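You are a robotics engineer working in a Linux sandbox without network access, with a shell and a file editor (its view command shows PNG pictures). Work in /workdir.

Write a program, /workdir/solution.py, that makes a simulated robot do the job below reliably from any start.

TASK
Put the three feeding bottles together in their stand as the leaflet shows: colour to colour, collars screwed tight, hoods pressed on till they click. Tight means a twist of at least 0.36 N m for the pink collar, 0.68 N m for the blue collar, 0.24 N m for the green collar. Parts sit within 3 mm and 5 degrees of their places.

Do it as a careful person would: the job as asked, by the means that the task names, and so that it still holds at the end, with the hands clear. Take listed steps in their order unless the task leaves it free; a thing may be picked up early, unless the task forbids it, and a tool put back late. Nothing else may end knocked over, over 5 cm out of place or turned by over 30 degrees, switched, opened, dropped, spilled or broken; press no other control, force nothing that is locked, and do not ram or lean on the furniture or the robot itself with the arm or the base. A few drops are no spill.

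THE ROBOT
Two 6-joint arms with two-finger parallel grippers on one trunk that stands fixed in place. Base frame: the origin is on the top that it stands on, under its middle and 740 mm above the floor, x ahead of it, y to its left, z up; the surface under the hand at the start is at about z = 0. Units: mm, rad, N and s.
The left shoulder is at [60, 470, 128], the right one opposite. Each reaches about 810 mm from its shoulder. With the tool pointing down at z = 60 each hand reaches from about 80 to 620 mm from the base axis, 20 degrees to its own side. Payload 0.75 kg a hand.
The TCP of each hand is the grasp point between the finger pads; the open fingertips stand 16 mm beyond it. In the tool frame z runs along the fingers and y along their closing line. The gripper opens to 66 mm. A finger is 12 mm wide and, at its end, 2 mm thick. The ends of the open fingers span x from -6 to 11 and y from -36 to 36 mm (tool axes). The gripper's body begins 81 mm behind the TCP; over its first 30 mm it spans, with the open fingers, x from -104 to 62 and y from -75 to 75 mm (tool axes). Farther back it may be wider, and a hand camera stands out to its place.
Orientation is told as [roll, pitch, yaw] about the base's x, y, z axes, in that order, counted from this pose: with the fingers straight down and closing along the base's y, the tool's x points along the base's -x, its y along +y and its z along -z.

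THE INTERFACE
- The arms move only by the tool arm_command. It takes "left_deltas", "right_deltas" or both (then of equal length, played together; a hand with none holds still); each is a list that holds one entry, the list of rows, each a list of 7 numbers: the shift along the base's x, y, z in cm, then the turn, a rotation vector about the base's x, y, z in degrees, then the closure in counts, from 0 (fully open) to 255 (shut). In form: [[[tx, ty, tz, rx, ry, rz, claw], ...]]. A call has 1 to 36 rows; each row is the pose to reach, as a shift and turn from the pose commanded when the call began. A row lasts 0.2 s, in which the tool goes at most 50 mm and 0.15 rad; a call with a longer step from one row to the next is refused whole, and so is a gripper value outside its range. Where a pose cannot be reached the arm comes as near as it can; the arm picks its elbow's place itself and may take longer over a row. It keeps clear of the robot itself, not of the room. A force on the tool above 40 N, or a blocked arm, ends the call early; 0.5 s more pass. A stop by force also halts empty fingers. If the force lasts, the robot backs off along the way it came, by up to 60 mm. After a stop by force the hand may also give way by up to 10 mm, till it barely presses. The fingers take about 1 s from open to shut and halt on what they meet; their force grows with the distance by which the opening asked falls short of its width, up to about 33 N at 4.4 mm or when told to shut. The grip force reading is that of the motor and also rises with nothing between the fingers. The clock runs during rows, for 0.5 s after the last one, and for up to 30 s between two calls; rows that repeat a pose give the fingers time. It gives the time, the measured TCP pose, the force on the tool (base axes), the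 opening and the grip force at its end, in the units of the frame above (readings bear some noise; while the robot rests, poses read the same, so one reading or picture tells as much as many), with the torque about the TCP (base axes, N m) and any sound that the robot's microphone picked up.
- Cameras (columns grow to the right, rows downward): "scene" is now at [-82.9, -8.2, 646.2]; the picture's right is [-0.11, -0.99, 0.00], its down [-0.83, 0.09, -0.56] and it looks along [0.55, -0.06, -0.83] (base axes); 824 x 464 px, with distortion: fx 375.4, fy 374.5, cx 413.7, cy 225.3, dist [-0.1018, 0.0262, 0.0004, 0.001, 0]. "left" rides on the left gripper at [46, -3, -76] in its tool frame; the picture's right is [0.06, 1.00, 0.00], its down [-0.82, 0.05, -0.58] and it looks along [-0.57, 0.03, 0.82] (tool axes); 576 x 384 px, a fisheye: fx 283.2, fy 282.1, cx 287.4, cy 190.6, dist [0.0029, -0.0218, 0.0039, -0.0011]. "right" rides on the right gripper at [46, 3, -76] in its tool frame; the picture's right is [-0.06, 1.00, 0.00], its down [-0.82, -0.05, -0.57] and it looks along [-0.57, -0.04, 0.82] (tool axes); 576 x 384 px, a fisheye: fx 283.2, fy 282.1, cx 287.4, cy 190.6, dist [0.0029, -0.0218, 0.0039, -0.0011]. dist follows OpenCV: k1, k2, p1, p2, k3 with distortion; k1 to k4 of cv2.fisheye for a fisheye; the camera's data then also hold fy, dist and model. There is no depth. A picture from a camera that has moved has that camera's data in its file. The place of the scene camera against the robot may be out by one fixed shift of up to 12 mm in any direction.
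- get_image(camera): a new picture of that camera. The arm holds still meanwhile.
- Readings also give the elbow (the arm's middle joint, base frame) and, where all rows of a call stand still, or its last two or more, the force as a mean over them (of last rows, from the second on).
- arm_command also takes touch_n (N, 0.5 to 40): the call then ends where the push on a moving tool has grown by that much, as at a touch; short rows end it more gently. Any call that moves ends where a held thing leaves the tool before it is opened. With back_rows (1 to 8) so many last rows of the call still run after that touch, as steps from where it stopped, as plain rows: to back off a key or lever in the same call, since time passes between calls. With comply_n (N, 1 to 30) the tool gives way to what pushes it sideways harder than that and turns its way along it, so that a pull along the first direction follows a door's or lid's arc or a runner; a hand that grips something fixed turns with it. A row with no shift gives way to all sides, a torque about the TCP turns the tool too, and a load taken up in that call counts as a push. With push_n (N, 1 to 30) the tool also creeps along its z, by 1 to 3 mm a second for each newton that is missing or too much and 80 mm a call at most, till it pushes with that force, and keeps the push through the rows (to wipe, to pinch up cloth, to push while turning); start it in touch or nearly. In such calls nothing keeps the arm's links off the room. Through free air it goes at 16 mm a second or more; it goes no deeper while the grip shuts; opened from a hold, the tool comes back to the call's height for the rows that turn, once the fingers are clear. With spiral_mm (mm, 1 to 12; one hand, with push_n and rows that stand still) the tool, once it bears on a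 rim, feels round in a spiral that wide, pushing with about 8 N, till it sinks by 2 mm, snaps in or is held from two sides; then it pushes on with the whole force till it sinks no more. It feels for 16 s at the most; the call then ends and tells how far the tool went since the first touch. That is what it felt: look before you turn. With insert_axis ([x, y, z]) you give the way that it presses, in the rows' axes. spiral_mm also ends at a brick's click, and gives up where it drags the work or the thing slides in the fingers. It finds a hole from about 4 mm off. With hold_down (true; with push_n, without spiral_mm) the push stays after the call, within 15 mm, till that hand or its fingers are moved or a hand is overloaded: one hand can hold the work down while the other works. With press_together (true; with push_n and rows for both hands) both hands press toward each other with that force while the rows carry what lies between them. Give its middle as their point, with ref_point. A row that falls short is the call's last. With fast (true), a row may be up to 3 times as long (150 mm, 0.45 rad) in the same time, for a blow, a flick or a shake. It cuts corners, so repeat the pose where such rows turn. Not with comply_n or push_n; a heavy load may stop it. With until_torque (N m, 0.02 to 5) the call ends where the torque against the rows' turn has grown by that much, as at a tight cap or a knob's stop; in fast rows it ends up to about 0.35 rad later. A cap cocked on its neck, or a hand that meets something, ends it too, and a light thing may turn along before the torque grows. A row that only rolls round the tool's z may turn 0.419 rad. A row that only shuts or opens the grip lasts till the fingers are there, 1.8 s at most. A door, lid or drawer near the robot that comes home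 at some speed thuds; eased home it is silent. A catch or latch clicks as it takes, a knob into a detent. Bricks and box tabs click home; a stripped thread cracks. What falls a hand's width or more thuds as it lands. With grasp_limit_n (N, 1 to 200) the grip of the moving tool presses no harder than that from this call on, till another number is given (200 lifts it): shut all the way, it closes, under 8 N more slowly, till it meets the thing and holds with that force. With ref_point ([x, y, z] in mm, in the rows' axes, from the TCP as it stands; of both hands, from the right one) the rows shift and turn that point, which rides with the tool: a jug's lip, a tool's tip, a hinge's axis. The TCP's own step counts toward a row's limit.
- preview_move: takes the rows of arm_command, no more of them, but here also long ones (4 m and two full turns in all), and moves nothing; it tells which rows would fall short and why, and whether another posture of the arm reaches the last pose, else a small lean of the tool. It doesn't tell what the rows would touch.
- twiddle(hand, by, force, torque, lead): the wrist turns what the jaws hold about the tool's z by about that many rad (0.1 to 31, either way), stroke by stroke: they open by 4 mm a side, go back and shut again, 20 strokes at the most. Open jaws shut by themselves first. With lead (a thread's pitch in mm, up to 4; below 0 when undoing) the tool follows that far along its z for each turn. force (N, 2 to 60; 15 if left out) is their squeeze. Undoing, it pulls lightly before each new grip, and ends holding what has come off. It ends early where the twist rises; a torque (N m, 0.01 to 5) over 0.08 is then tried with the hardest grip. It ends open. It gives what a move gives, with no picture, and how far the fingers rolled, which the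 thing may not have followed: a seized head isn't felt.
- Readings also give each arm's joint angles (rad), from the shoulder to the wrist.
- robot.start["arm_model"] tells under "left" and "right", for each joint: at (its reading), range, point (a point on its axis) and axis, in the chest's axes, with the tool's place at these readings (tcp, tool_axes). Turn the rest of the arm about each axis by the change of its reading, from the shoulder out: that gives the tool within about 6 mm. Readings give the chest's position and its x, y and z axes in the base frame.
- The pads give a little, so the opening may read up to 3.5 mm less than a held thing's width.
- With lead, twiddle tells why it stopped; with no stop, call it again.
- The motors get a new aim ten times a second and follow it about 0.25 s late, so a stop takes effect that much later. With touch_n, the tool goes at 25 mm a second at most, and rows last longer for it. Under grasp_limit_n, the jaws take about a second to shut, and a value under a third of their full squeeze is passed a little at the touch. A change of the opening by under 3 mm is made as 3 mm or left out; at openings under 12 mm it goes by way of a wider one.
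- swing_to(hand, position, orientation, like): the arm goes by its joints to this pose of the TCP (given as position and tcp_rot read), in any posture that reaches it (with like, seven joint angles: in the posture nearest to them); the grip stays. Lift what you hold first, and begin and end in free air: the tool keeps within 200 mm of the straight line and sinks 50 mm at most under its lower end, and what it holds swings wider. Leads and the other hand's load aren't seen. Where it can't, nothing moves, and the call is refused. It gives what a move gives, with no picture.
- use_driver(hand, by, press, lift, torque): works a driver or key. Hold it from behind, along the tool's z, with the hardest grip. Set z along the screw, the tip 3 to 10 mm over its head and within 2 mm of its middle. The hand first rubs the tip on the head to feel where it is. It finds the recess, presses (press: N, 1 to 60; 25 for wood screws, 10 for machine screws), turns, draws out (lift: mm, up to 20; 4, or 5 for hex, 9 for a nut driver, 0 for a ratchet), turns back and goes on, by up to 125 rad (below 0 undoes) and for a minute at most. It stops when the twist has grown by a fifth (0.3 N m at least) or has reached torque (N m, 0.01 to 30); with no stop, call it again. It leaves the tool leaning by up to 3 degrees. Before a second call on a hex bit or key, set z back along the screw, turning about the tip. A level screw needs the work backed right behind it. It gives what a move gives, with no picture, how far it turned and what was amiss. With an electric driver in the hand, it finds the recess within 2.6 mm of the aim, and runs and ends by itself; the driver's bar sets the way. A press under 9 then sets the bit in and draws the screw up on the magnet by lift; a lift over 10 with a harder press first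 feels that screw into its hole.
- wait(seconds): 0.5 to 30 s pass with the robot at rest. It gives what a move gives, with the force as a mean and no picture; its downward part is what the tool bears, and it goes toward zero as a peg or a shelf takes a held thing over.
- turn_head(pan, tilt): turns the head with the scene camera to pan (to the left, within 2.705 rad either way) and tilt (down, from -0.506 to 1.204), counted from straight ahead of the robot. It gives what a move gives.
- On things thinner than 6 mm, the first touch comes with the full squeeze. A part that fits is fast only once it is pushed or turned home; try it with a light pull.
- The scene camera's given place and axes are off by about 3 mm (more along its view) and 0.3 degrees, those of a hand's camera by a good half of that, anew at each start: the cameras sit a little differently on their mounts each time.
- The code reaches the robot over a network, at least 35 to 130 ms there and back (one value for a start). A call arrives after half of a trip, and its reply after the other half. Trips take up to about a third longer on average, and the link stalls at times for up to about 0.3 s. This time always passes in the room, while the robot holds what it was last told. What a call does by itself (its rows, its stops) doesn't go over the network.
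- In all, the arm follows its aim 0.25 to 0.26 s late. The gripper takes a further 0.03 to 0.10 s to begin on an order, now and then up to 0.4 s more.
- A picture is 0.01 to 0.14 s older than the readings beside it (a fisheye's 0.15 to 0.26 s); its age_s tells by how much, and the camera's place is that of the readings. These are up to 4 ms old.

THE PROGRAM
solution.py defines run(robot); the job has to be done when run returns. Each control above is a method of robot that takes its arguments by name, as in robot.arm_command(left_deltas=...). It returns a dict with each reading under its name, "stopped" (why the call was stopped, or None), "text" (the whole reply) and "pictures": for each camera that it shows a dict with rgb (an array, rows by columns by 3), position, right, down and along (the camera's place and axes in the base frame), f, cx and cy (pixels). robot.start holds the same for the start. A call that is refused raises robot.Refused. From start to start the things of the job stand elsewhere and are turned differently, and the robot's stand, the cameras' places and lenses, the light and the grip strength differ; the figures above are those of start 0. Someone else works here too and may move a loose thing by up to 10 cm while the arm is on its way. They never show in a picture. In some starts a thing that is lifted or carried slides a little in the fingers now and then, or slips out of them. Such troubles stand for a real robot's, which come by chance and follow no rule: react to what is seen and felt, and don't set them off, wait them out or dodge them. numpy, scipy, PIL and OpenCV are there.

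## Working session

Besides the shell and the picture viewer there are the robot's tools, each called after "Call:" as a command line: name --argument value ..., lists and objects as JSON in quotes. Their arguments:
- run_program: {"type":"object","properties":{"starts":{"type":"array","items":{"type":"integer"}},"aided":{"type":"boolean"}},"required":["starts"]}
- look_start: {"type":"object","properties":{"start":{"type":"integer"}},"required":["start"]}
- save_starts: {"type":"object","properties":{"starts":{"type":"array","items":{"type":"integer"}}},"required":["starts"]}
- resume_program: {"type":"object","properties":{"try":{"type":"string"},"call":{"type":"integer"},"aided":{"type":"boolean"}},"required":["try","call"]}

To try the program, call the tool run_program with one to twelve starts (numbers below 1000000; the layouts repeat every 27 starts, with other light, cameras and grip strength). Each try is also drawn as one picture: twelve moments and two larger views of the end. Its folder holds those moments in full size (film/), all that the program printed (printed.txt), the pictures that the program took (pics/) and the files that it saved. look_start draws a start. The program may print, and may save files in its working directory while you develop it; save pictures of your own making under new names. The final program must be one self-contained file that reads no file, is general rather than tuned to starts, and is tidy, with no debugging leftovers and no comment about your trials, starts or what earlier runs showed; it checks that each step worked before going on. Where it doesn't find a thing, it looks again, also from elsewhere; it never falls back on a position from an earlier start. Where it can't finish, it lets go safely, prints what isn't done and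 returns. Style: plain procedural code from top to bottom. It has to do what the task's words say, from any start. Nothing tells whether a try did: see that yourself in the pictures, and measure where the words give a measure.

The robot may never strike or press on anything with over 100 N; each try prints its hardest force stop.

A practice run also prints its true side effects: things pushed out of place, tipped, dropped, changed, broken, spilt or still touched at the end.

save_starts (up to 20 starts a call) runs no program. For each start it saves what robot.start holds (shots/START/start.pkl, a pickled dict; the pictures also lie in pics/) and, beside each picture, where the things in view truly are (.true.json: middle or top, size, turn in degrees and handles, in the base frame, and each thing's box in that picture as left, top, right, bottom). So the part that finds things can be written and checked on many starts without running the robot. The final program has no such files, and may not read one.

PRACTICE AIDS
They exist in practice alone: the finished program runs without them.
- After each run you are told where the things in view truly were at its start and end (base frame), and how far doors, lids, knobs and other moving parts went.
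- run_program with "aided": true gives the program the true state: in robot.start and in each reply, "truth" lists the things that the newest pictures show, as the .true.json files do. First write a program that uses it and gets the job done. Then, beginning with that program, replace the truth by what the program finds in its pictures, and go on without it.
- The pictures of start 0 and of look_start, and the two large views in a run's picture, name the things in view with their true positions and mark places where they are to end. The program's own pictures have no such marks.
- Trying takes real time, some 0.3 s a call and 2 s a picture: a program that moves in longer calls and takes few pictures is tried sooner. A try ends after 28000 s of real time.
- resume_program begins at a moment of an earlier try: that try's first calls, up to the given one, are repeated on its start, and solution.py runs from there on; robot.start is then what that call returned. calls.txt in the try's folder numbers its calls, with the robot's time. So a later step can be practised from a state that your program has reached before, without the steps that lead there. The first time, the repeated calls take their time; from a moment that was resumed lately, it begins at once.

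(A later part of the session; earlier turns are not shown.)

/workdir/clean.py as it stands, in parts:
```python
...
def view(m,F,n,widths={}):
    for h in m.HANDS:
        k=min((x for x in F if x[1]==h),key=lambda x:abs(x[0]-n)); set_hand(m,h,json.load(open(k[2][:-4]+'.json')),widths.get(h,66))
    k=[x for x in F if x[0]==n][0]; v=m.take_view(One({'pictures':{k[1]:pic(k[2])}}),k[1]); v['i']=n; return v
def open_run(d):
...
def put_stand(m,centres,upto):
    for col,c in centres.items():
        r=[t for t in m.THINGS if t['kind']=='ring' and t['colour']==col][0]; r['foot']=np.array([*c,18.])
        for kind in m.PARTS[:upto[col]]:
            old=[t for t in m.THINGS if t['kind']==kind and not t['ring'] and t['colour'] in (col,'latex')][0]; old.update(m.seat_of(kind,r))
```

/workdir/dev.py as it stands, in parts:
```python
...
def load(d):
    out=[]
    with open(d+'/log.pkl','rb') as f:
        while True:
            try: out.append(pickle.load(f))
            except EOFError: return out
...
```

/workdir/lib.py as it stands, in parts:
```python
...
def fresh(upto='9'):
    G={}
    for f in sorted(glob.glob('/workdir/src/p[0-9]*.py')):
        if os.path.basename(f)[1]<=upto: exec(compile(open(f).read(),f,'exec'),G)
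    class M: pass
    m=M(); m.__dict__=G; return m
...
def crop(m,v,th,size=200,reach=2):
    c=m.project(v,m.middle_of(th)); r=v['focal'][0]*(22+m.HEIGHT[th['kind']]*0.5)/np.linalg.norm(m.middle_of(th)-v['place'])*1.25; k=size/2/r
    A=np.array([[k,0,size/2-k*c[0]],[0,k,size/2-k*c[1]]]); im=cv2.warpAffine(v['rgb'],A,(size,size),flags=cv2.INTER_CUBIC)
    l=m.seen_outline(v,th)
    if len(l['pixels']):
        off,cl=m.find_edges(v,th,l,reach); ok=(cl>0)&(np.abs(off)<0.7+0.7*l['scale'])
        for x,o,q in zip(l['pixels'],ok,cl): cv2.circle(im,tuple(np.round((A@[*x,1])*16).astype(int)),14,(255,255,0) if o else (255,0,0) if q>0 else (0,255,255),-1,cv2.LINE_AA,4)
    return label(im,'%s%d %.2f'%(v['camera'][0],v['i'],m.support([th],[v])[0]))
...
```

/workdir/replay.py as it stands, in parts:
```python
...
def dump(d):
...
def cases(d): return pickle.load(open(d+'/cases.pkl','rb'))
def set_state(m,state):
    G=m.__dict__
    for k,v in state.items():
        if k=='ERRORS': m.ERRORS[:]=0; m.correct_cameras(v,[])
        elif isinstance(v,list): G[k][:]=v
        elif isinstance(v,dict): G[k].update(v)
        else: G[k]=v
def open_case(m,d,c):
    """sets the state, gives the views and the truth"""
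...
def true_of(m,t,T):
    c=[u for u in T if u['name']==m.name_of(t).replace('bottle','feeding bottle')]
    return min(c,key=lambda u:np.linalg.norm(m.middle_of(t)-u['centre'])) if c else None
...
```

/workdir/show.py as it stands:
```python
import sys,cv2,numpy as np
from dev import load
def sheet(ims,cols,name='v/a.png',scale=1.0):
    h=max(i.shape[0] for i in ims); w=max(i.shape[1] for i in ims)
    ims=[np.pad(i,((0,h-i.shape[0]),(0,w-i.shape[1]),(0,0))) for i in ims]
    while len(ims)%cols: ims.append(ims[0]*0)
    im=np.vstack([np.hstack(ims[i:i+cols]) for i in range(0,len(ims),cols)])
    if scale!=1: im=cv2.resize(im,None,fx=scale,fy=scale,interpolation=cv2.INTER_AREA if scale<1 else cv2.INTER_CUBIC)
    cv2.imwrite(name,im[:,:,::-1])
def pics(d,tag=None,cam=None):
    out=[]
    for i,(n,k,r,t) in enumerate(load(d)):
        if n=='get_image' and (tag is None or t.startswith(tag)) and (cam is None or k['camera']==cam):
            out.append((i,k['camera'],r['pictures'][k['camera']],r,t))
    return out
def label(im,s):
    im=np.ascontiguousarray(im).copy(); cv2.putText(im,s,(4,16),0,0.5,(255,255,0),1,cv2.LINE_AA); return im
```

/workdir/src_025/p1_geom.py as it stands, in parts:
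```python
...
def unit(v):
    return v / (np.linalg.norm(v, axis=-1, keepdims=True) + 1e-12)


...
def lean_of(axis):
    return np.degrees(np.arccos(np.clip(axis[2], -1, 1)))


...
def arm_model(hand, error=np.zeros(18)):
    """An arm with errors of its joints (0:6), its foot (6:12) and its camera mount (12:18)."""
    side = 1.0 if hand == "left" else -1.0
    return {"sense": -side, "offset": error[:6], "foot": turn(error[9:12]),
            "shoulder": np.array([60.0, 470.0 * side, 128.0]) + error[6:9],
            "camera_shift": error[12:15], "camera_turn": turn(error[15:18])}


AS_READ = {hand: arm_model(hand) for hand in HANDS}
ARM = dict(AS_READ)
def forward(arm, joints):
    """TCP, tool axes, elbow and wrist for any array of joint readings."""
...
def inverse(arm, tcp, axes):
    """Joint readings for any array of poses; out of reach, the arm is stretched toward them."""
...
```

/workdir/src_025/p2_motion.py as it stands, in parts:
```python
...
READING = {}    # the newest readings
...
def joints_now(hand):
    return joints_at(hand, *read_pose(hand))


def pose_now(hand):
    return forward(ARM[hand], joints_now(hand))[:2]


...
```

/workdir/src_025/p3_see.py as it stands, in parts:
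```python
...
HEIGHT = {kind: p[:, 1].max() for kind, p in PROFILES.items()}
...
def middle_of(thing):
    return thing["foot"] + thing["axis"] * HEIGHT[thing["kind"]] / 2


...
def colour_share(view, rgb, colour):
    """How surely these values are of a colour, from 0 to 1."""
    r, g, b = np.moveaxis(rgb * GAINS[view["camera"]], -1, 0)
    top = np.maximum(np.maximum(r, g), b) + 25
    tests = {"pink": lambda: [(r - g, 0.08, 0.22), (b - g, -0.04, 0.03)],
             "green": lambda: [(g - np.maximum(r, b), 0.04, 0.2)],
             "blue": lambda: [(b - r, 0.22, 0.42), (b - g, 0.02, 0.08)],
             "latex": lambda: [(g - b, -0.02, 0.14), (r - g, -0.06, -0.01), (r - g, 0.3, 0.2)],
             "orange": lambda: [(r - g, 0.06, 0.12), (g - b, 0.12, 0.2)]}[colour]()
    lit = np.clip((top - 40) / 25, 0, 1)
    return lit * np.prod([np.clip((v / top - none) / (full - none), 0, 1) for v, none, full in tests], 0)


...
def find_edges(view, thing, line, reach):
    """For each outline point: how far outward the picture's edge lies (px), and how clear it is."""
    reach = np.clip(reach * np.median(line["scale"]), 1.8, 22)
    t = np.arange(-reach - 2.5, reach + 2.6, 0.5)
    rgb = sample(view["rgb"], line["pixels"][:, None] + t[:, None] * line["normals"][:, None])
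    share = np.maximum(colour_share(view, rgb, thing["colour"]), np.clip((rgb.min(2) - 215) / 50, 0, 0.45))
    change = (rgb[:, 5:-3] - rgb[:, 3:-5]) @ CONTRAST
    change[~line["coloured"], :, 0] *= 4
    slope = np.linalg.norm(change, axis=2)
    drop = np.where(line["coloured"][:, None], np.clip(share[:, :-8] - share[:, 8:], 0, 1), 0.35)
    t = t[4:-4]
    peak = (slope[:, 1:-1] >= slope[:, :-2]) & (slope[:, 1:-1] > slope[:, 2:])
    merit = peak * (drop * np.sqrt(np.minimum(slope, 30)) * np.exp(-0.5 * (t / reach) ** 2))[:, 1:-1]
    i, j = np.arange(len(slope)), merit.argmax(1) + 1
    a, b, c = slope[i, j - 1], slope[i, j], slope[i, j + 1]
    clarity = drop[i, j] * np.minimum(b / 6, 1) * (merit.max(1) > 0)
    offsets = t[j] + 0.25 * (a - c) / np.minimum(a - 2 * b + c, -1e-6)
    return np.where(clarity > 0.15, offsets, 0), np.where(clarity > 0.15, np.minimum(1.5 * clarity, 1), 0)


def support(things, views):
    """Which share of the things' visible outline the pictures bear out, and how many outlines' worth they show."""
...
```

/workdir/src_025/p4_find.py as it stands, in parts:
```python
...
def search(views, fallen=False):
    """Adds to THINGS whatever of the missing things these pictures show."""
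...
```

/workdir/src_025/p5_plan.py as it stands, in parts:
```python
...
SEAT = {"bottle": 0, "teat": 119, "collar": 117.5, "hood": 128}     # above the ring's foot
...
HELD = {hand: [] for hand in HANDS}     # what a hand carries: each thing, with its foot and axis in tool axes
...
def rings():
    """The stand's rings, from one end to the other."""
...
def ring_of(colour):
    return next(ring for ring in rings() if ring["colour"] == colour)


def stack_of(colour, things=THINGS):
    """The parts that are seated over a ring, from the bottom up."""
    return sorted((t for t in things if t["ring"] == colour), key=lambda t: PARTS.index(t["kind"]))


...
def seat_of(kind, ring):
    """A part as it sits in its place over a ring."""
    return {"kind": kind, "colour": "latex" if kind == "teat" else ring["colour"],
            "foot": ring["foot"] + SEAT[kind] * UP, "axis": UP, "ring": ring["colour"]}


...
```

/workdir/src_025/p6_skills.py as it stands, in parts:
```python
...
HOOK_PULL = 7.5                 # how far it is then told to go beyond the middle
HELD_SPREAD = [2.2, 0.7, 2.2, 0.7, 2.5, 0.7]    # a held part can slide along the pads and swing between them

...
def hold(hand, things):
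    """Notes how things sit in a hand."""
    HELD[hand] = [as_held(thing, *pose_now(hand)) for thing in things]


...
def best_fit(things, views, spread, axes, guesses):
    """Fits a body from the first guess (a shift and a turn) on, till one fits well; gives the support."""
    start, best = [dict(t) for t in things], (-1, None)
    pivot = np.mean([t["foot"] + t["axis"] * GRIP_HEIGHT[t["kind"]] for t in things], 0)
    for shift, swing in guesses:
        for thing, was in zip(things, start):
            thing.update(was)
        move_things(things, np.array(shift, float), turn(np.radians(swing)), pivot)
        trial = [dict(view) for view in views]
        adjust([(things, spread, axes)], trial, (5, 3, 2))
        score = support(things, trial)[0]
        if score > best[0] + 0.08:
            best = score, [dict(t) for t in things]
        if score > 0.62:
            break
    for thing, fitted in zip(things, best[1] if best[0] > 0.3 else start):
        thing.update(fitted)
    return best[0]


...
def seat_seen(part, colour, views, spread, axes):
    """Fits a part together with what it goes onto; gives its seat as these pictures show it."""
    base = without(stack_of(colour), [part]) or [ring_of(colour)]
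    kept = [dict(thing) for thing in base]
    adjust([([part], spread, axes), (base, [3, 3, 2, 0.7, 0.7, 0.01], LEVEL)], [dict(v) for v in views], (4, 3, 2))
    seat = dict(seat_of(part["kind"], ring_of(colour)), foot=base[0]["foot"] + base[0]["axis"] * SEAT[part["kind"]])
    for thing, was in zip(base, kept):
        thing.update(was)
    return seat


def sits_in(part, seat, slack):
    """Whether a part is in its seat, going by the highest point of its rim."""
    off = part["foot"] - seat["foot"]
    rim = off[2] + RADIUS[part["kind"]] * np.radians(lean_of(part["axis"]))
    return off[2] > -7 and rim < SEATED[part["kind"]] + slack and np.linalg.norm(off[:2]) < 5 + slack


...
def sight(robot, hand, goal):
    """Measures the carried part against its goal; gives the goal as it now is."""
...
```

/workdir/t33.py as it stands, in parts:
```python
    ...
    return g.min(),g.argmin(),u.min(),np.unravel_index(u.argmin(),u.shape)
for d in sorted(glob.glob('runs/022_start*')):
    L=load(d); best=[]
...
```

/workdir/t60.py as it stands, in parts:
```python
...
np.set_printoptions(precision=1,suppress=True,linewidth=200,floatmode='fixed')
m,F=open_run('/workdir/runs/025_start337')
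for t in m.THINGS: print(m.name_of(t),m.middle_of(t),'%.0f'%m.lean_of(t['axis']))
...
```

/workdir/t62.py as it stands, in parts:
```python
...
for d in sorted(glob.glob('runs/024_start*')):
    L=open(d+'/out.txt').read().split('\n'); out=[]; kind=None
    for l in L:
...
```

```bash
cd /workdir && cat > t64.py <<'E'
"""held part against its seat: fit versus truth"""
from lib import *
import replay,copy
np.set_printoptions(precision=1,suppress=True,linewidth=200,floatmode='fixed')
kind=sys.argv[1]; CACHE='/tmp/sight_%s.pkl'%kind
def collect():
    out=[]; m=fresh()
    for d in sorted(glob.glob('runs/024_start*')):
        for c in replay.cases(d):
            if 'sight' not in c['by']: continue
            S=pickle.loads(c['state']); H=S['HELD'][c['hand']]
            if not H or H[0][0]['kind']!=kind or H[0][0]['foot'][2]<110: continue
            V,T=replay.open_case(m,d,c); out.append((d[-2:],c,V,T))
    pickle.dump(out,open(CACHE,'wb'))
def evaluate(m,case):
    s,c,V,T=case; V=[dict(v) for v in V]; replay.set_state(m,pickle.loads(c['state'])); h=c['hand']; part=m.HELD[h][0][0]
    ring=min(m.rings(),key=lambda r:np.linalg.norm((r['foot']-part['foot'])[:2])); it=iter(V); m.take_view=lambda r,cam:next(it)
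    seat=m.sight(None,h,m.seat_of(kind,ring))
    u=replay.true_of(m,part,T); b=replay.true_of(m,m.stack_of(ring['colour'])[0],T)
    if not u or not b: return None
    true=np.array(u['centre'],float)-b['centre']-[0,0,m.SEAT[kind]+m.HEIGHT[kind]/2-62.5]
    est=m.middle_of(part)-seat['foot']-[0,0,m.HEIGHT[kind]/2]
    return dict(err=est-true,true=true,lean=m.lean_of(part['axis']),tilt=u['tilt'],btilt=b['tilt'],sup=[m.support([part],[v])[0] for v in V],part=part,V=V,seat=seat,grip=m.lean_of(-m.pose_now(h)[1][:,2]),ok=m.sits_in(part,seat,0))
if __name__=='__main__':
    if not os.path.exists(CACHE): collect()
    m=fresh(); R=[]
    for case in pickle.load(open(CACHE,'rb')):
        try: r=evaluate(m,case)
        except m.Setback as e: print(case[0],case[1]['n'],e); continue
        if not r or r['btilt']>1: continue
        R.append([np.linalg.norm(r['err'][:2]),abs(r['err'][2]),abs(r['lean']-r['tilt']),r['sup'][0],r['sup'][2],r['true'][2]<20])
        if R[-1][0]>float(sys.argv[2]) or R[-1][2]>2*float(sys.argv[2]): print(case[0],case[1]['n'],'grip %.0f'%r['grip'],'true',r['true'],'err',r['err'],'lean %.0f/%d'%(r['lean'],r['tilt']),'sup %.2f %.2f %.2f'%tuple(r['sup']))
    R=np.array(R)
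    for low in (0,1):
        X=R[R[:,5]==low]; print('low' if low else 'high',len(X),'rms xy %.2f z %.2f lean %.2f'%tuple(np.sqrt(np.mean(X[:,:3]**2,0))),'sup %.2f %.2f'%tuple(X[:,3:5].mean(0)))
E
export OMP_NUM_THREADS=1; time python3 t64.py teat 2
```

```text
54 168 grip 58 true [ 1.0  2.0 42.5] err [-0.8 -1.3  1.7] lean 5/1 sup 0.60 0.64 0.62
58 180 grip 51 true [ 0.0 -1.0 40.5] err [ 0.9 -2.0  1.4] lean 1/1 sup 0.89 0.00 0.29
62 241 grip 38 true [ 0.0  1.0 -0.5] err [-0.8 -1.0  1.8] lean 7/1 sup 0.88 0.00 0.48
65 192 grip 37 true [-3.0  2.0 40.5] err [1.2 0.2 0.9] lean 6/17 sup 0.66 1.00 0.40
65 197 grip 32 true [1.0 0.0 2.5] err [-0.4 -0.1 -0.0] lean 5/10 sup 0.70 1.00 0.66
66 163 grip 23 true [-3.0  2.0 42.5] err [ 0.9 -2.1  1.5] lean 2/1 sup 0.84 0.91 0.77
66 187 grip 36 true [ 0.0  0.0 41.5] err [ 1.6 -2.6 -1.0] lean 1/1 sup 0.89 0.00 0.84
69 140 grip 22 true [ 2.0  0.0 44.5] err [-0.2 -3.1  1.1] lean 1/1 sup 0.91 0.73 0.80
69 165 grip 36 true [-1.0 -4.0 42.5] err [-0.5  2.2  0.3] lean 0/1 sup 0.90 0.65 0.16
high 36 rms xy 1.43 z 1.00 lean 2.14 sup 0.88 0.67
low 41 rms xy 0.83 z 0.86 lean 1.49 sup 0.91 0.59
real	0m52.727s
user	0m49.790s
sys	0m2.582s
```

```bash
cd /workdir && cat > t65.py <<'E'
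import sys; sys.argv=['x']+sys.argv[1:]
from t64 import *
m=fresh(); ims=[]; k=int(sys.argv[2])
for case in pickle.load(open(CACHE,'rb')):
    r=evaluate(m,case)
    if r and r['sup'][k]<float(sys.argv[3]) and len(ims)<20: ims.append(label(crop(m,r['V'][k],r['part'],250),'\n'*0+' '*12+case[0]))
while len(ims)%5: ims.append(0*ims[0])
cv2.imwrite('v/a.png',np.vstack([np.hstack(ims[i:i+5]) for i in range(0,len(ims),5)])[...,::-1])
E
export OMP_NUM_THREADS=1; python3 t65.py teat 2 0.5; cp v/a.png v/b.png; python3 t65.py teat 0 0.82
```

```text
(no output)
```

View /workdir/v/b.png

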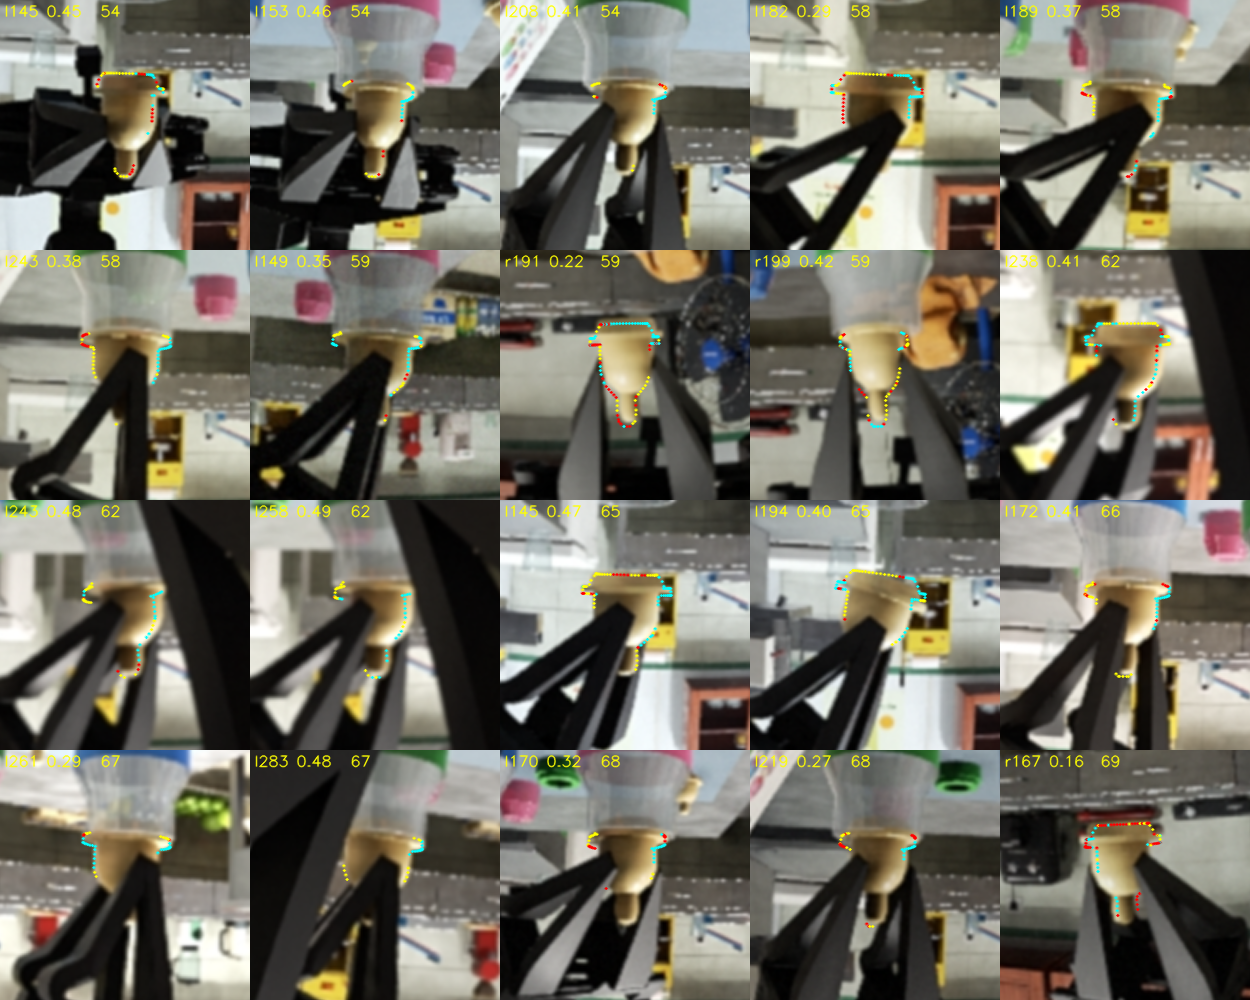

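View /workdir/v/a.png

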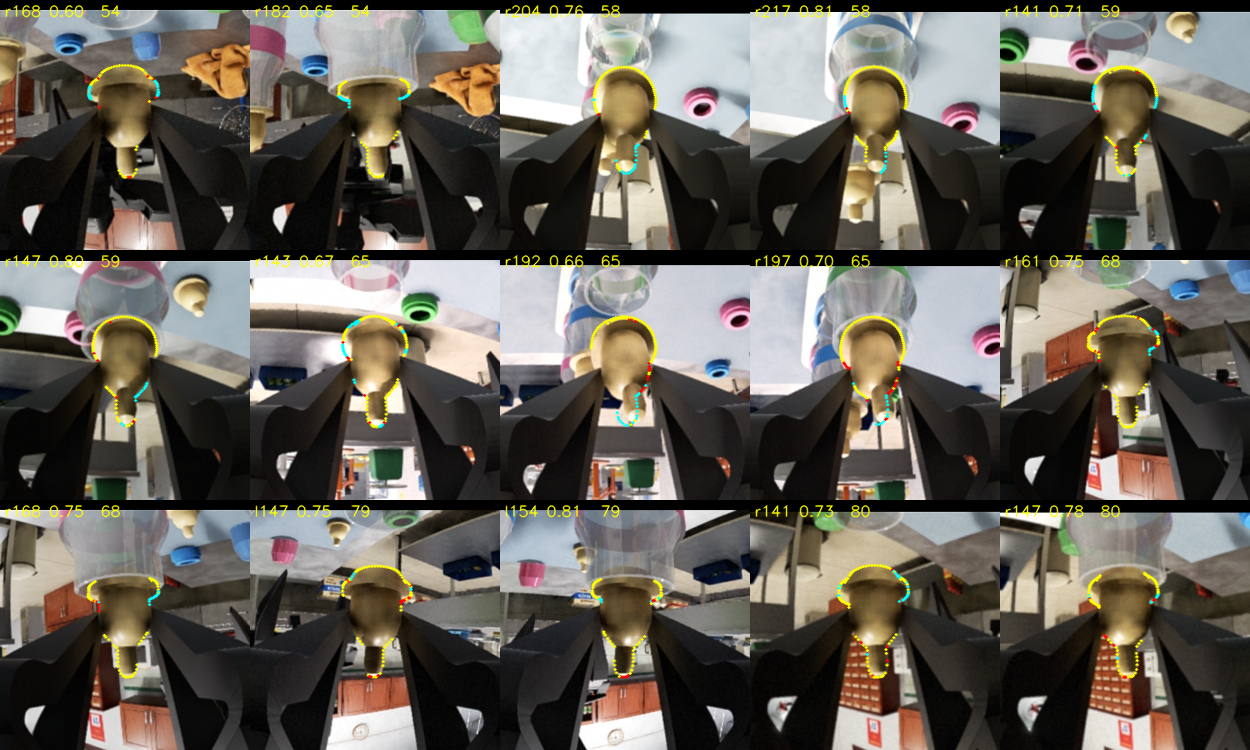

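```bash
cd /workdir && cat > t66.py <<'E'
import sys; sys.argv=['x','teat']+sys.argv[1:]
from t64 import *
def variant(subs):
    G={}
    src=''.join(open(f).read() for f in sorted(glob.glob('/workdir/src/p[0-9]*.py')))
    for a,b in subs:
        assert a in src,a
        src=src.replace(a,b)
    exec(src,G)
    class M: pass
    m=M(); m.__dict__=G; return m
FLOOR=lambda k:("    t = t[4:-4]\n","    if 'squash' in thing: drop = np.maximum(drop, %s * share[:, :-8])\n    t = t[4:-4]\n"%k)
SPREAD=lambda k:("[2.2, 0.7, 2.2, 0.7, 2.5, 0.7]",k)
SAT=lambda a,b:("(g - b, -0.02, 0.14)","(g - b, %s, %s)"%(a,b))
REACH=("[dict(v) for v in views], (4, 3, 2))","[dict(v) for v in views], (6, 4, 3, 2))")
VAR={'base':[],'floor.3':[FLOOR(.3)],'floor.5':[FLOOR(.5)],'spread':[SPREAD("[2.2, 1, 2.2, 2.5, 2.5, 2.5]")],'spread4':[SPREAD("[2.2, 1.2, 2.2, 4, 5, 4]")],'sat':[SAT(0.0,0.22)],
 'reach':[REACH],'all':[FLOOR(.4),SPREAD("[2.2, 1.2, 2.2, 4, 5, 4]"),REACH],'f+s':[FLOOR(.4),SPREAD("[2.2, 1.2, 2.2, 4, 5, 4]")]}
if __name__=='__main__':
  C=pickle.load(open(CACHE,'rb'))
  for name in sys.argv[2:]:
    m=variant(VAR[name]); R=[]
    for case in C:
        r=evaluate(m,case)
        if r and r['btilt']<2: R.append([np.linalg.norm(r['err'][:2]),abs(r['err'][2]),abs(r['lean']-r['tilt']),r['sup'][0],r['sup'][2],r['true'][2]<20])
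    R=np.array(R); out='%-8s'%name
    for low in (0,1):
        X=R[R[:,5]==low]; out+=' | xy %.2f z %.2f lean %.2f'%tuple(np.sqrt(np.mean(X[:,:3]**2,0)))+' max %.1f %.1f %.0f'%tuple(X[:,:3].max(0))+' sup %.2f %.2f'%tuple(X[:,3:5].mean(0))
    print(out,flush=True)
E
export OMP_NUM_THREADS=1; python3 t66.py base floor.3 floor.5 spread f+s & python3 t66.py spread4 sat reach all; wait
```

```text
base     | xy 1.43 z 1.00 lean 2.14 max 3.2 1.9 11 sup 0.88 0.67 | xy 0.83 z 0.86 lean 1.49 max 1.5 1.8 6 sup 0.91 0.59
spread4  | xy 1.33 z 0.99 lean 0.96 max 3.1 1.9 3 sup 0.89 0.68 | xy 0.86 z 0.92 lean 1.39 max 1.9 1.8 6 sup 0.92 0.60
sat      | xy 1.47 z 0.96 lean 0.86 max 3.2 1.9 2 sup 0.90 0.70 | xy 0.81 z 0.91 lean 1.59 max 1.4 1.6 6 sup 0.91 0.61
floor.3  | xy 1.42 z 0.97 lean 2.09 max 3.2 2.0 12 sup 0.95 0.80 | xy 0.82 z 0.83 lean 1.28 max 1.4 2.0 5 sup 0.96 0.77
floor.5  | xy 1.36 z 0.97 lean 2.13 max 3.1 2.0 12 sup 0.97 0.81 | xy 0.80 z 0.81 lean 1.27 max 1.3 1.7 6 sup 0.97 0.82
reach    | xy 1.40 z 0.99 lean 2.21 max 3.2 2.0 11 sup 0.88 0.67 | xy 0.83 z 0.87 lean 1.43 max 1.5 1.7 6 sup 0.92 0.60
spread   | xy 1.44 z 1.05 lean 1.22 max 3.2 2.0 5 sup 0.89 0.68 | xy 0.89 z 0.90 lean 1.19 max 1.9 2.0 5 sup 0.92 0.58
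all      | xy 1.39 z 0.98 lean 0.92 max 3.3 2.0 3 sup 0.97 0.82 | xy 0.84 z 0.81 lean 1.36 max 1.9 1.6 6 sup 0.97 0.81
f+s      | xy 1.44 z 1.00 lean 0.95 max 3.6 1.9 3 sup 0.97 0.82 | xy 0.85 z 0.82 lean 1.30 max 1.9 1.6 7 sup 0.96 0.79
```

```bash
cd /workdir && cat > t67.py <<'E'
import sys
import clean, t66
from t66 import *
from clean import open_run,put_stand,view
ENOUGH=lambda k:("if score > 0.62:","if score > %s:"%k)
VAR['all+e']=VAR['all']+[ENOUGH(0.88)]; VAR['e']=[ENOUGH(0.88)]; VAR['all+sat']=VAR['all']+[SAT(0,.22)]
for name in sys.argv[2:]:
    clean.fresh=lambda:variant(VAR[name]); print(name)
    m,F=open_run('/workdir/runs/025_start337')
    put_stand(m,{'pink':(531,-56),'blue':(451,-87),'green':(372,-118)},{'pink':1,'blue':1,'green':1})
    teat=max([t for t in m.THINGS if t['kind']=='teat'],key=lambda t:t['foot'][1]); ims=[]
    for n in (281,288,295,301,306,313,320,328):
        W={'left':22}; V=[view(m,F,n+k,W) for k in range(3)]; tcp,A=m.pose_now('left')
        if n==281: teat.update(axis=m.UP,foot=tcp+A@m.GRIP_POINT-23.5*m.UP); m.hold('left',[teat])
        take=m.take_view; it=iter(V); m.take_view=lambda r,c:next(it)
        seat=m.sight(None,'left',m.seat_of('teat',m.ring_of('pink'))); m.take_view=take
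        print(n,'off',teat['foot']-seat['foot'],'lean',teat['axis'][:2]*57.3,'in tool',m.HELD['left'][0][1],m.HELD['left'][0][2]*57.3,' '.join('%.2f'%m.support([teat],[u])[0] for u in V))
        ims+=[crop(m,V[0],teat,300),crop(m,V[2],teat,300)]
cv2.imwrite('v/a.png',np.vstack([np.hstack(ims[i:i+4]) for i in range(0,16,4)])[...,::-1])
E
export OMP_NUM_THREADS=1; python3 t67.py base all+e all
```

```text
base
281 off [-0.2 -3.2 45.0] lean [-0.9  3.7] in tool [25.9  0.8 16.6] [-50.0   0.7 -27.9] 0.68 0.42 0.64
288 off [1.5 1.2 4.7] lean [-1.6 -3.3] in tool [26.7  1.2 15.2] [-51.7   0.2 -24.8] 0.56 0.38 0.44
295 off [-0.1 -3.1  4.4] lean [-3.1  3.9] in tool [25.8  1.3 16.1] [-49.7  -0.1 -28.5] 0.60 0.12 0.45
301 off [ 2.7 -6.2  5.3] lean [-3.0  6.1] in tool [25.5  1.4 16.6] [-48.4  -0.2 -30.7] 0.61 0.25 0.47
306 off [ 3.2 -0.8 42.8] lean [ 0.2 -0.5] in tool [25.8  1.2 17.3] [-49.1  -0.1 -29.6] 0.74 0.00 0.57
313 off [ 1.9 -2.8  5.6] lean [-3.8  1.8] in tool [25.3  1.3 17.7] [-47.9   0.0 -31.4] 0.71 0.00 0.44
320 off [ 2.4 -2.1  5.6] lean [-2.1  1.5] in tool [24.8  1.5 18.8] [-46.9  -0.5 -32.9] 0.65 0.00 0.42
328 off [ 3.3 -1.4  1.4] lean [-6.3  3.0] in tool [23.0  1.8 21.1] [-43.3  -1.8 -37.5] 0.57 0.00 0.40
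all+e
281 off [-0.5 -2.7 45.0] lean [-0.8  3.5] in tool [25.9  0.9 16.1] [-50.1   0.8 -27.8] 0.91 0.25 0.79
288 off [ 2.0 -1.1  4.8] lean [-2.8 -0.3] in tool [25.8  1.3 16.4] [-50.2  -0.3 -27.6] 0.95 0.36 0.71
295 off [ 0.0 -1.6  3.4] lean [-2.8  1.8] in tool [26.4  1.3 15.3] [-50.7  -0.3 -26.8] 0.95 0.33 0.71
301 off [ 3.0 -7.5  4.8] lean [-3.9  8.8] in tool [25.1  1.3 17.9] [-46.8  -0.4 -33.1] 0.96 0.33 0.64
306 off [ 3.2 -0.7 42.6] lean [ 0.6 -0.7] in tool [25.9  1.2 17.0] [-49.3  -0.0 -29.2] 0.83 0.00 0.72
313 off [ 2.6 -3.5  5.3] lean [-5.9  3.2] in tool [24.8  1.1 18.6] [-46.5   0.2 -33.5] 0.77 0.00 0.77
320 off [ 3.4 -2.4  5.4] lean [-4.6  3.1] in tool [24.3  1.4 19.0] [-45.1  -0.3 -35.3] 0.78 0.00 0.78
328 off [ 3.4 -1.7  0.7] lean [-8.7  2.7] in tool [23.0  2.2 21.6] [-41.9  -3.2 -39.0] 0.70 0.00 0.69
all
281 off [-0.5 -2.7 45.0] lean [-0.8  3.5] in tool [25.9  0.9 16.1] [-50.1   0.8 -27.8] 0.91 0.25 0.79
288 off [ 2.0 -1.1  4.8] lean [-2.8 -0.3] in tool [25.8  1.3 16.4] [-50.2  -0.3 -27.6] 0.95 0.36 0.71
295 off [ 0.0 -1.6  3.4] lean [-2.8  1.8] in tool [26.4  1.3 15.3] [-50.7  -0.3 -26.8] 0.95 0.33 0.71
301 off [ 3.0 -7.5  4.8] lean [-3.9  8.8] in tool [25.1  1.3 17.9] [-46.8  -0.4 -33.1] 0.96 0.33 0.64
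306 off [ 3.2 -0.7 42.6] lean [ 0.6 -0.7] in tool [25.9  1.2 17.0] [-49.3  -0.0 -29.2] 0.83 0.00 0.72
313 off [ 2.6 -3.5  5.3] lean [-5.9  3.2] in tool [24.8  1.1 18.6] [-46.5   0.2 -33.5] 0.77 0.00 0.77
320 off [ 3.4 -2.4  5.4] lean [-4.6  3.1] in tool [24.3  1.4 19.0] [-45.1  -0.3 -35.3] 0.78 0.00 0.78
328 off [ 3.4 -1.7  0.7] lean [-8.7  2.7] in tool [23.0  2.2 21.6] [-41.9  -3.2 -39.0] 0.70 0.00 0.69
```

View /workdir/v/a.png

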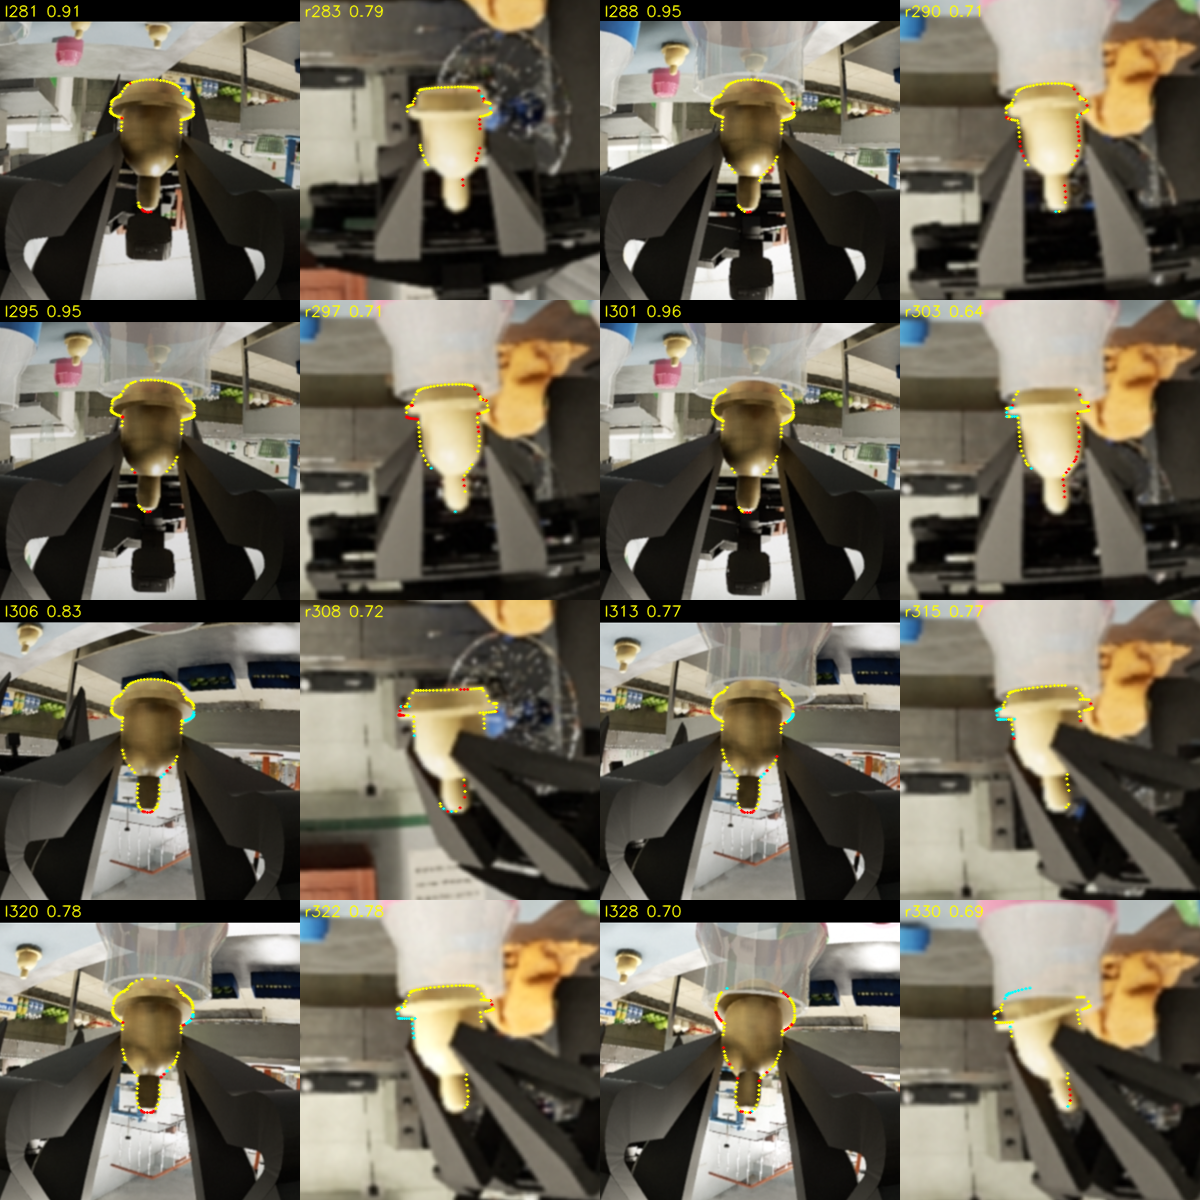

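```bash
cd /workdir && cat > t68.py <<'E'
from lib import *
import re
np.set_printoptions(precision=1,suppress=True,linewidth=200,floatmode='fixed')
vec=lambda s:np.array(s.split(),float)
rows=[]
for d in sorted(glob.glob('runs/024_start*')+glob.glob('runs/022_start*')):
    m=fresh(); L=open(d+'/out.txt').read().split('\n'); LOG=load(d); kind=None; miss=None; att=0
    for l in L:
        q=re.search(r'put_(in|down) +(\w+) <(\w+) (\w+) \[([^\]]*)\]',l)
        if q: kind=q.group(4) if q.group(1)=='in' else None; hand=q.group(2); seat=vec(q.group(5)); att=0
        q=re.search(r'(\d+) +\d+ +settle -> \[([^\]]*)\]',l)
        if q: miss=vec(q.group(2)); n0=int(q.group(1))
        q=re.search(r'(\d+) +\d+ +lower -> (\S+) \(aim (\S+)\) off \[([^\]]*)\] F \[([^\]]*)\]',l)
        if q and kind and miss is not None:
            out=m.unit((seat-m.ARM[hand]['shoulder'])[:2]); dr=vec(q.group(4))+miss[:2]; n=int(q.group(1))
            Q=[]
            for k in (n0,n): m.READING.update(LOG[k][2]); Q.append(m.joints_now(hand))
            p,A=m.forward(m.AS_READ[hand],Q[0])[:2]; want=m.inverse(m.AS_READ[hand],p-[0,0,13-miss[2]],A)-Q[0]
            rows.append((kind,att,float(q.group(2))-float(q.group(3)),dr@out,np.cross(out,dr),vec(q.group(5))[2],m.lean_of(-A[:,2]),Q[0][2],want*1000,(Q[1]-Q[0])*1000)); miss=None; att+=1
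for kind in ('bottle','collar','teat'):
    X=np.array([r[2:7] for r in rows if r[0]==kind]); print(kind,len(X),'height miss, outward, sideways, Fz, tilt: mean',X.mean(0),'sd',X.std(0))
for r in sorted([r for r in rows if r[0]=='teat'],key=lambda r:-r[3])[::3]: print('att %d h %.1f out %.1f side %.1f Fz %.1f tilt %.0f elbow %.2f'%r[1:8],'want',r[8][1:5],'got',r[9][1:5])
E
python3 t68.py 2>/dev/null
```

```text
bottle 70 height miss, outward, sideways, Fz, tilt: mean [ 1.6  0.6 -0.1  1.7 34.8] sd [ 2.4  0.9  1.0  0.7 14.0]
collar 69 height miss, outward, sideways, Fz, tilt: mean [ 3.4  0.5  0.0  3.1 42.3] sd [ 2.8  0.9  0.9  2.5 14.6]
teat 94 height miss, outward, sideways, Fz, tilt: mean [ 4.6  1.0 -0.1  5.1 38.1] sd [ 5.5  1.2  1.1  5.9 17.4]
att 0 h 23.8 out 7.5 side 0.4 Fz 22.1 tilt 55 elbow 1.04 want [ 17.7  67.7 -49.6 -81.0] got [  8.0  35.3 -60.6 -91.3]
att 0 h 4.8 out 3.1 side 1.0 Fz 4.0 tilt 39 elbow 0.95 want [  1.6  47.5 -12.7 -45.2] got [  0.9  40.0 -20.1 -53.5]
att 0 h 7.0 out 2.6 side -0.1 Fz 3.6 tilt 63 elbow 0.89 want [  6.6  27.7  40.4 -24.6] got [  4.6  20.7  57.4 -34.7]
att 0 h 1.4 out 2.0 side -0.8 Fz 4.8 tilt 37 elbow 0.97 want [  1.4  33.8   2.5 -35.2] got [ -2.5  42.1   6.7 -54.3]
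att 1 h 6.1 out 1.7 side -0.9 Fz 2.2 tilt 33 elbow 0.75 want [ -6.0  53.0  -6.3 -44.7] got [ -7.1  38.7  -7.4 -41.4]
att 0 h 2.0 out 1.6 side -1.0 Fz 4.1 tilt 41 elbow 0.99 want [  2.1  46.5  14.0 -44.5] got [  0.2  48.2  21.0 -55.1]
att 0 h 2.3 out 1.5 side 0.3 Fz 3.9 tilt 39 elbow 1.04 want [  3.5  40.4 -11.8 -41.2] got [  4.5  33.8 -14.1 -41.6]
att 0 h 1.4 out 1.5 side -0.2 Fz 2.7 tilt 37 elbow 0.86 want [ -1.6  48.2   6.6 -45.6] got [  0.6  41.4   7.6 -45.1]
att 4 h 22.1 out 1.4 side -0.5 Fz 27.2 tilt 75 elbow 1.31 want [ 31.2  26.3 112.3  11.1] got [  5.5  14.6 104.6   9.2]
att 1 h 7.6 out 1.3 side 0.0 Fz 2.7 tilt 63 elbow 0.89 want [  7.0  28.2  42.7 -25.0] got [  3.2  17.3  39.7 -23.2]
att 2 h 2.4 out 1.3 side -1.5 Fz 4.1 tilt 17 elbow 1.09 want [  0.7  47.6  -1.9 -46.5] got [ -3.4  48.0  -7.1 -51.6]
att 0 h 2.0 out 1.2 side -0.2 Fz 8.3 tilt 23 elbow 1.55 want [  7.8  34.6  -5.8 -39.6] got [  7.1  30.3 -11.5 -38.8]
att 0 h 2.0 out 1.2 side 1.0 Fz 4.4 tilt 35 elbow 1.88 want [ 14.5  31.7 -18.7 -43.3] got [ 12.3  30.1 -22.1 -46.1]
att 0 h 2.5 out 1.1 side -0.6 Fz 10.2 tilt 21 elbow 1.25 want [  4.2  39.2  -4.0 -41.2] got [  1.5  37.9 -13.2 -43.6]
att 0 h 3.9 out 1.1 side -0.2 Fz 0.8 tilt 26 elbow 1.00 want [ -0.9  52.5   5.0 -50.0] got [ -1.0  41.0   4.1 -43.9]
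att 0 h 3.5 out 1.0 side 0.3 Fz 1.5 tilt 39 elbow 0.95 want [  1.3  33.4  -1.9 -34.6] got [  4.4  16.7  -1.7 -21.8]
att 0 h 1.9 out 0.9 side 0.0 Fz 5.0 tilt 22 elbow 1.18 want [  3.0  40.0  -3.4 -40.6] got [  0.0  40.5  -9.1 -43.9]
att 0 h 2.8 out 0.8 side -0.4 Fz 3.1 tilt 22 elbow 0.91 want [ -3.8  54.6  -2.9 -49.8] got [ -4.2  47.3  -5.2 -46.6]
att 0 h 3.1 out 0.7 side 0.2 Fz 2.0 tilt 34 elbow 1.00 want [  1.4  39.0   6.2 -34.9] got [  2.2  28.0   5.4 -28.9]
att 0 h 2.4 out 0.7 side -0.5 Fz 2.8 tilt 31 elbow 0.90 want [ -1.9  41.9   0.8 -40.0] got [  0.2  30.9  -2.7 -32.5]
att 1 h 3.0 out 0.6 side 0.8 Fz 1.0 tilt 60 elbow 0.96 want [  7.7  28.0  38.3 -27.1] got [  6.8  20.3  24.5 -25.7]
att 0 h 2.6 out 0.5 side 0.0 Fz 2.4 tilt 24 elbow 0.98 want [ -0.8  41.4  -0.2 -40.6] got [ -2.8  37.2  -0.3 -38.7]
att 0 h 4.6 out 0.5 side 0.4 Fz 1.4 tilt 37 elbow 0.93 want [  0.8  50.3 -10.9 -48.2] got [ -2.3  42.6 -12.5 -42.8]
att 0 h 3.0 out 0.3 side -0.4 Fz 3.1 tilt 22 elbow 0.94 want [ -1.8  41.8   0.2 -40.0] got [ -5.9  40.2  -2.0 -39.7]
att 0 h 2.1 out 0.2 side -0.5 Fz 2.4 tilt 24 elbow 1.00 want [ -0.7  37.5  -1.3 -36.7] got [ -3.8  36.4  -0.2 -36.7]
att 1 h 1.6 out 0.1 side 0.5 Fz 3.1 tilt 58 elbow 1.18 want [ 12.6  30.3  45.6 -26.9] got [ 10.5  31.0  50.4 -29.8]
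att 0 h 2.2 out -0.0 side 0.4 Fz 1.8 tilt 49 elbow 1.24 want [  9.2  30.8  20.1 -37.8] got [  4.1  35.9  21.4 -45.8]
att 0 h 2.1 out -0.1 side -0.9 Fz 2.5 tilt 56 elbow 0.93 want [  6.4  32.3  30.2 -32.2] got [  6.7  23.4  26.6 -22.5]
att 0 h 1.4 out -0.2 side -0.5 Fz 3.0 tilt 20 elbow 0.95 want [ -1.1  39.0   1.4 -37.5] got [ -1.5  34.9   4.1 -32.0]
att 0 h 1.9 out -0.2 side 0.2 Fz 2.8 tilt 23 elbow 0.94 want [ -1.7  41.6  -2.9 -38.7] got [ -7.1  45.5  -4.5 -40.9]
att 0 h 1.8 out -0.7 side 0.5 Fz 2.7 tilt 91 elbow 1.55 want [24.4  6.5 18.2 14.6] got [20.3  7.5 15.6 14.7]
att 2 h 2.1 out -2.1 side -0.1 Fz 0.3 tilt 50 elbow 0.60 want [-10.2  74.1  -3.7 -63.8] got [-33.2 114.4  -2.4 -89.4]
```

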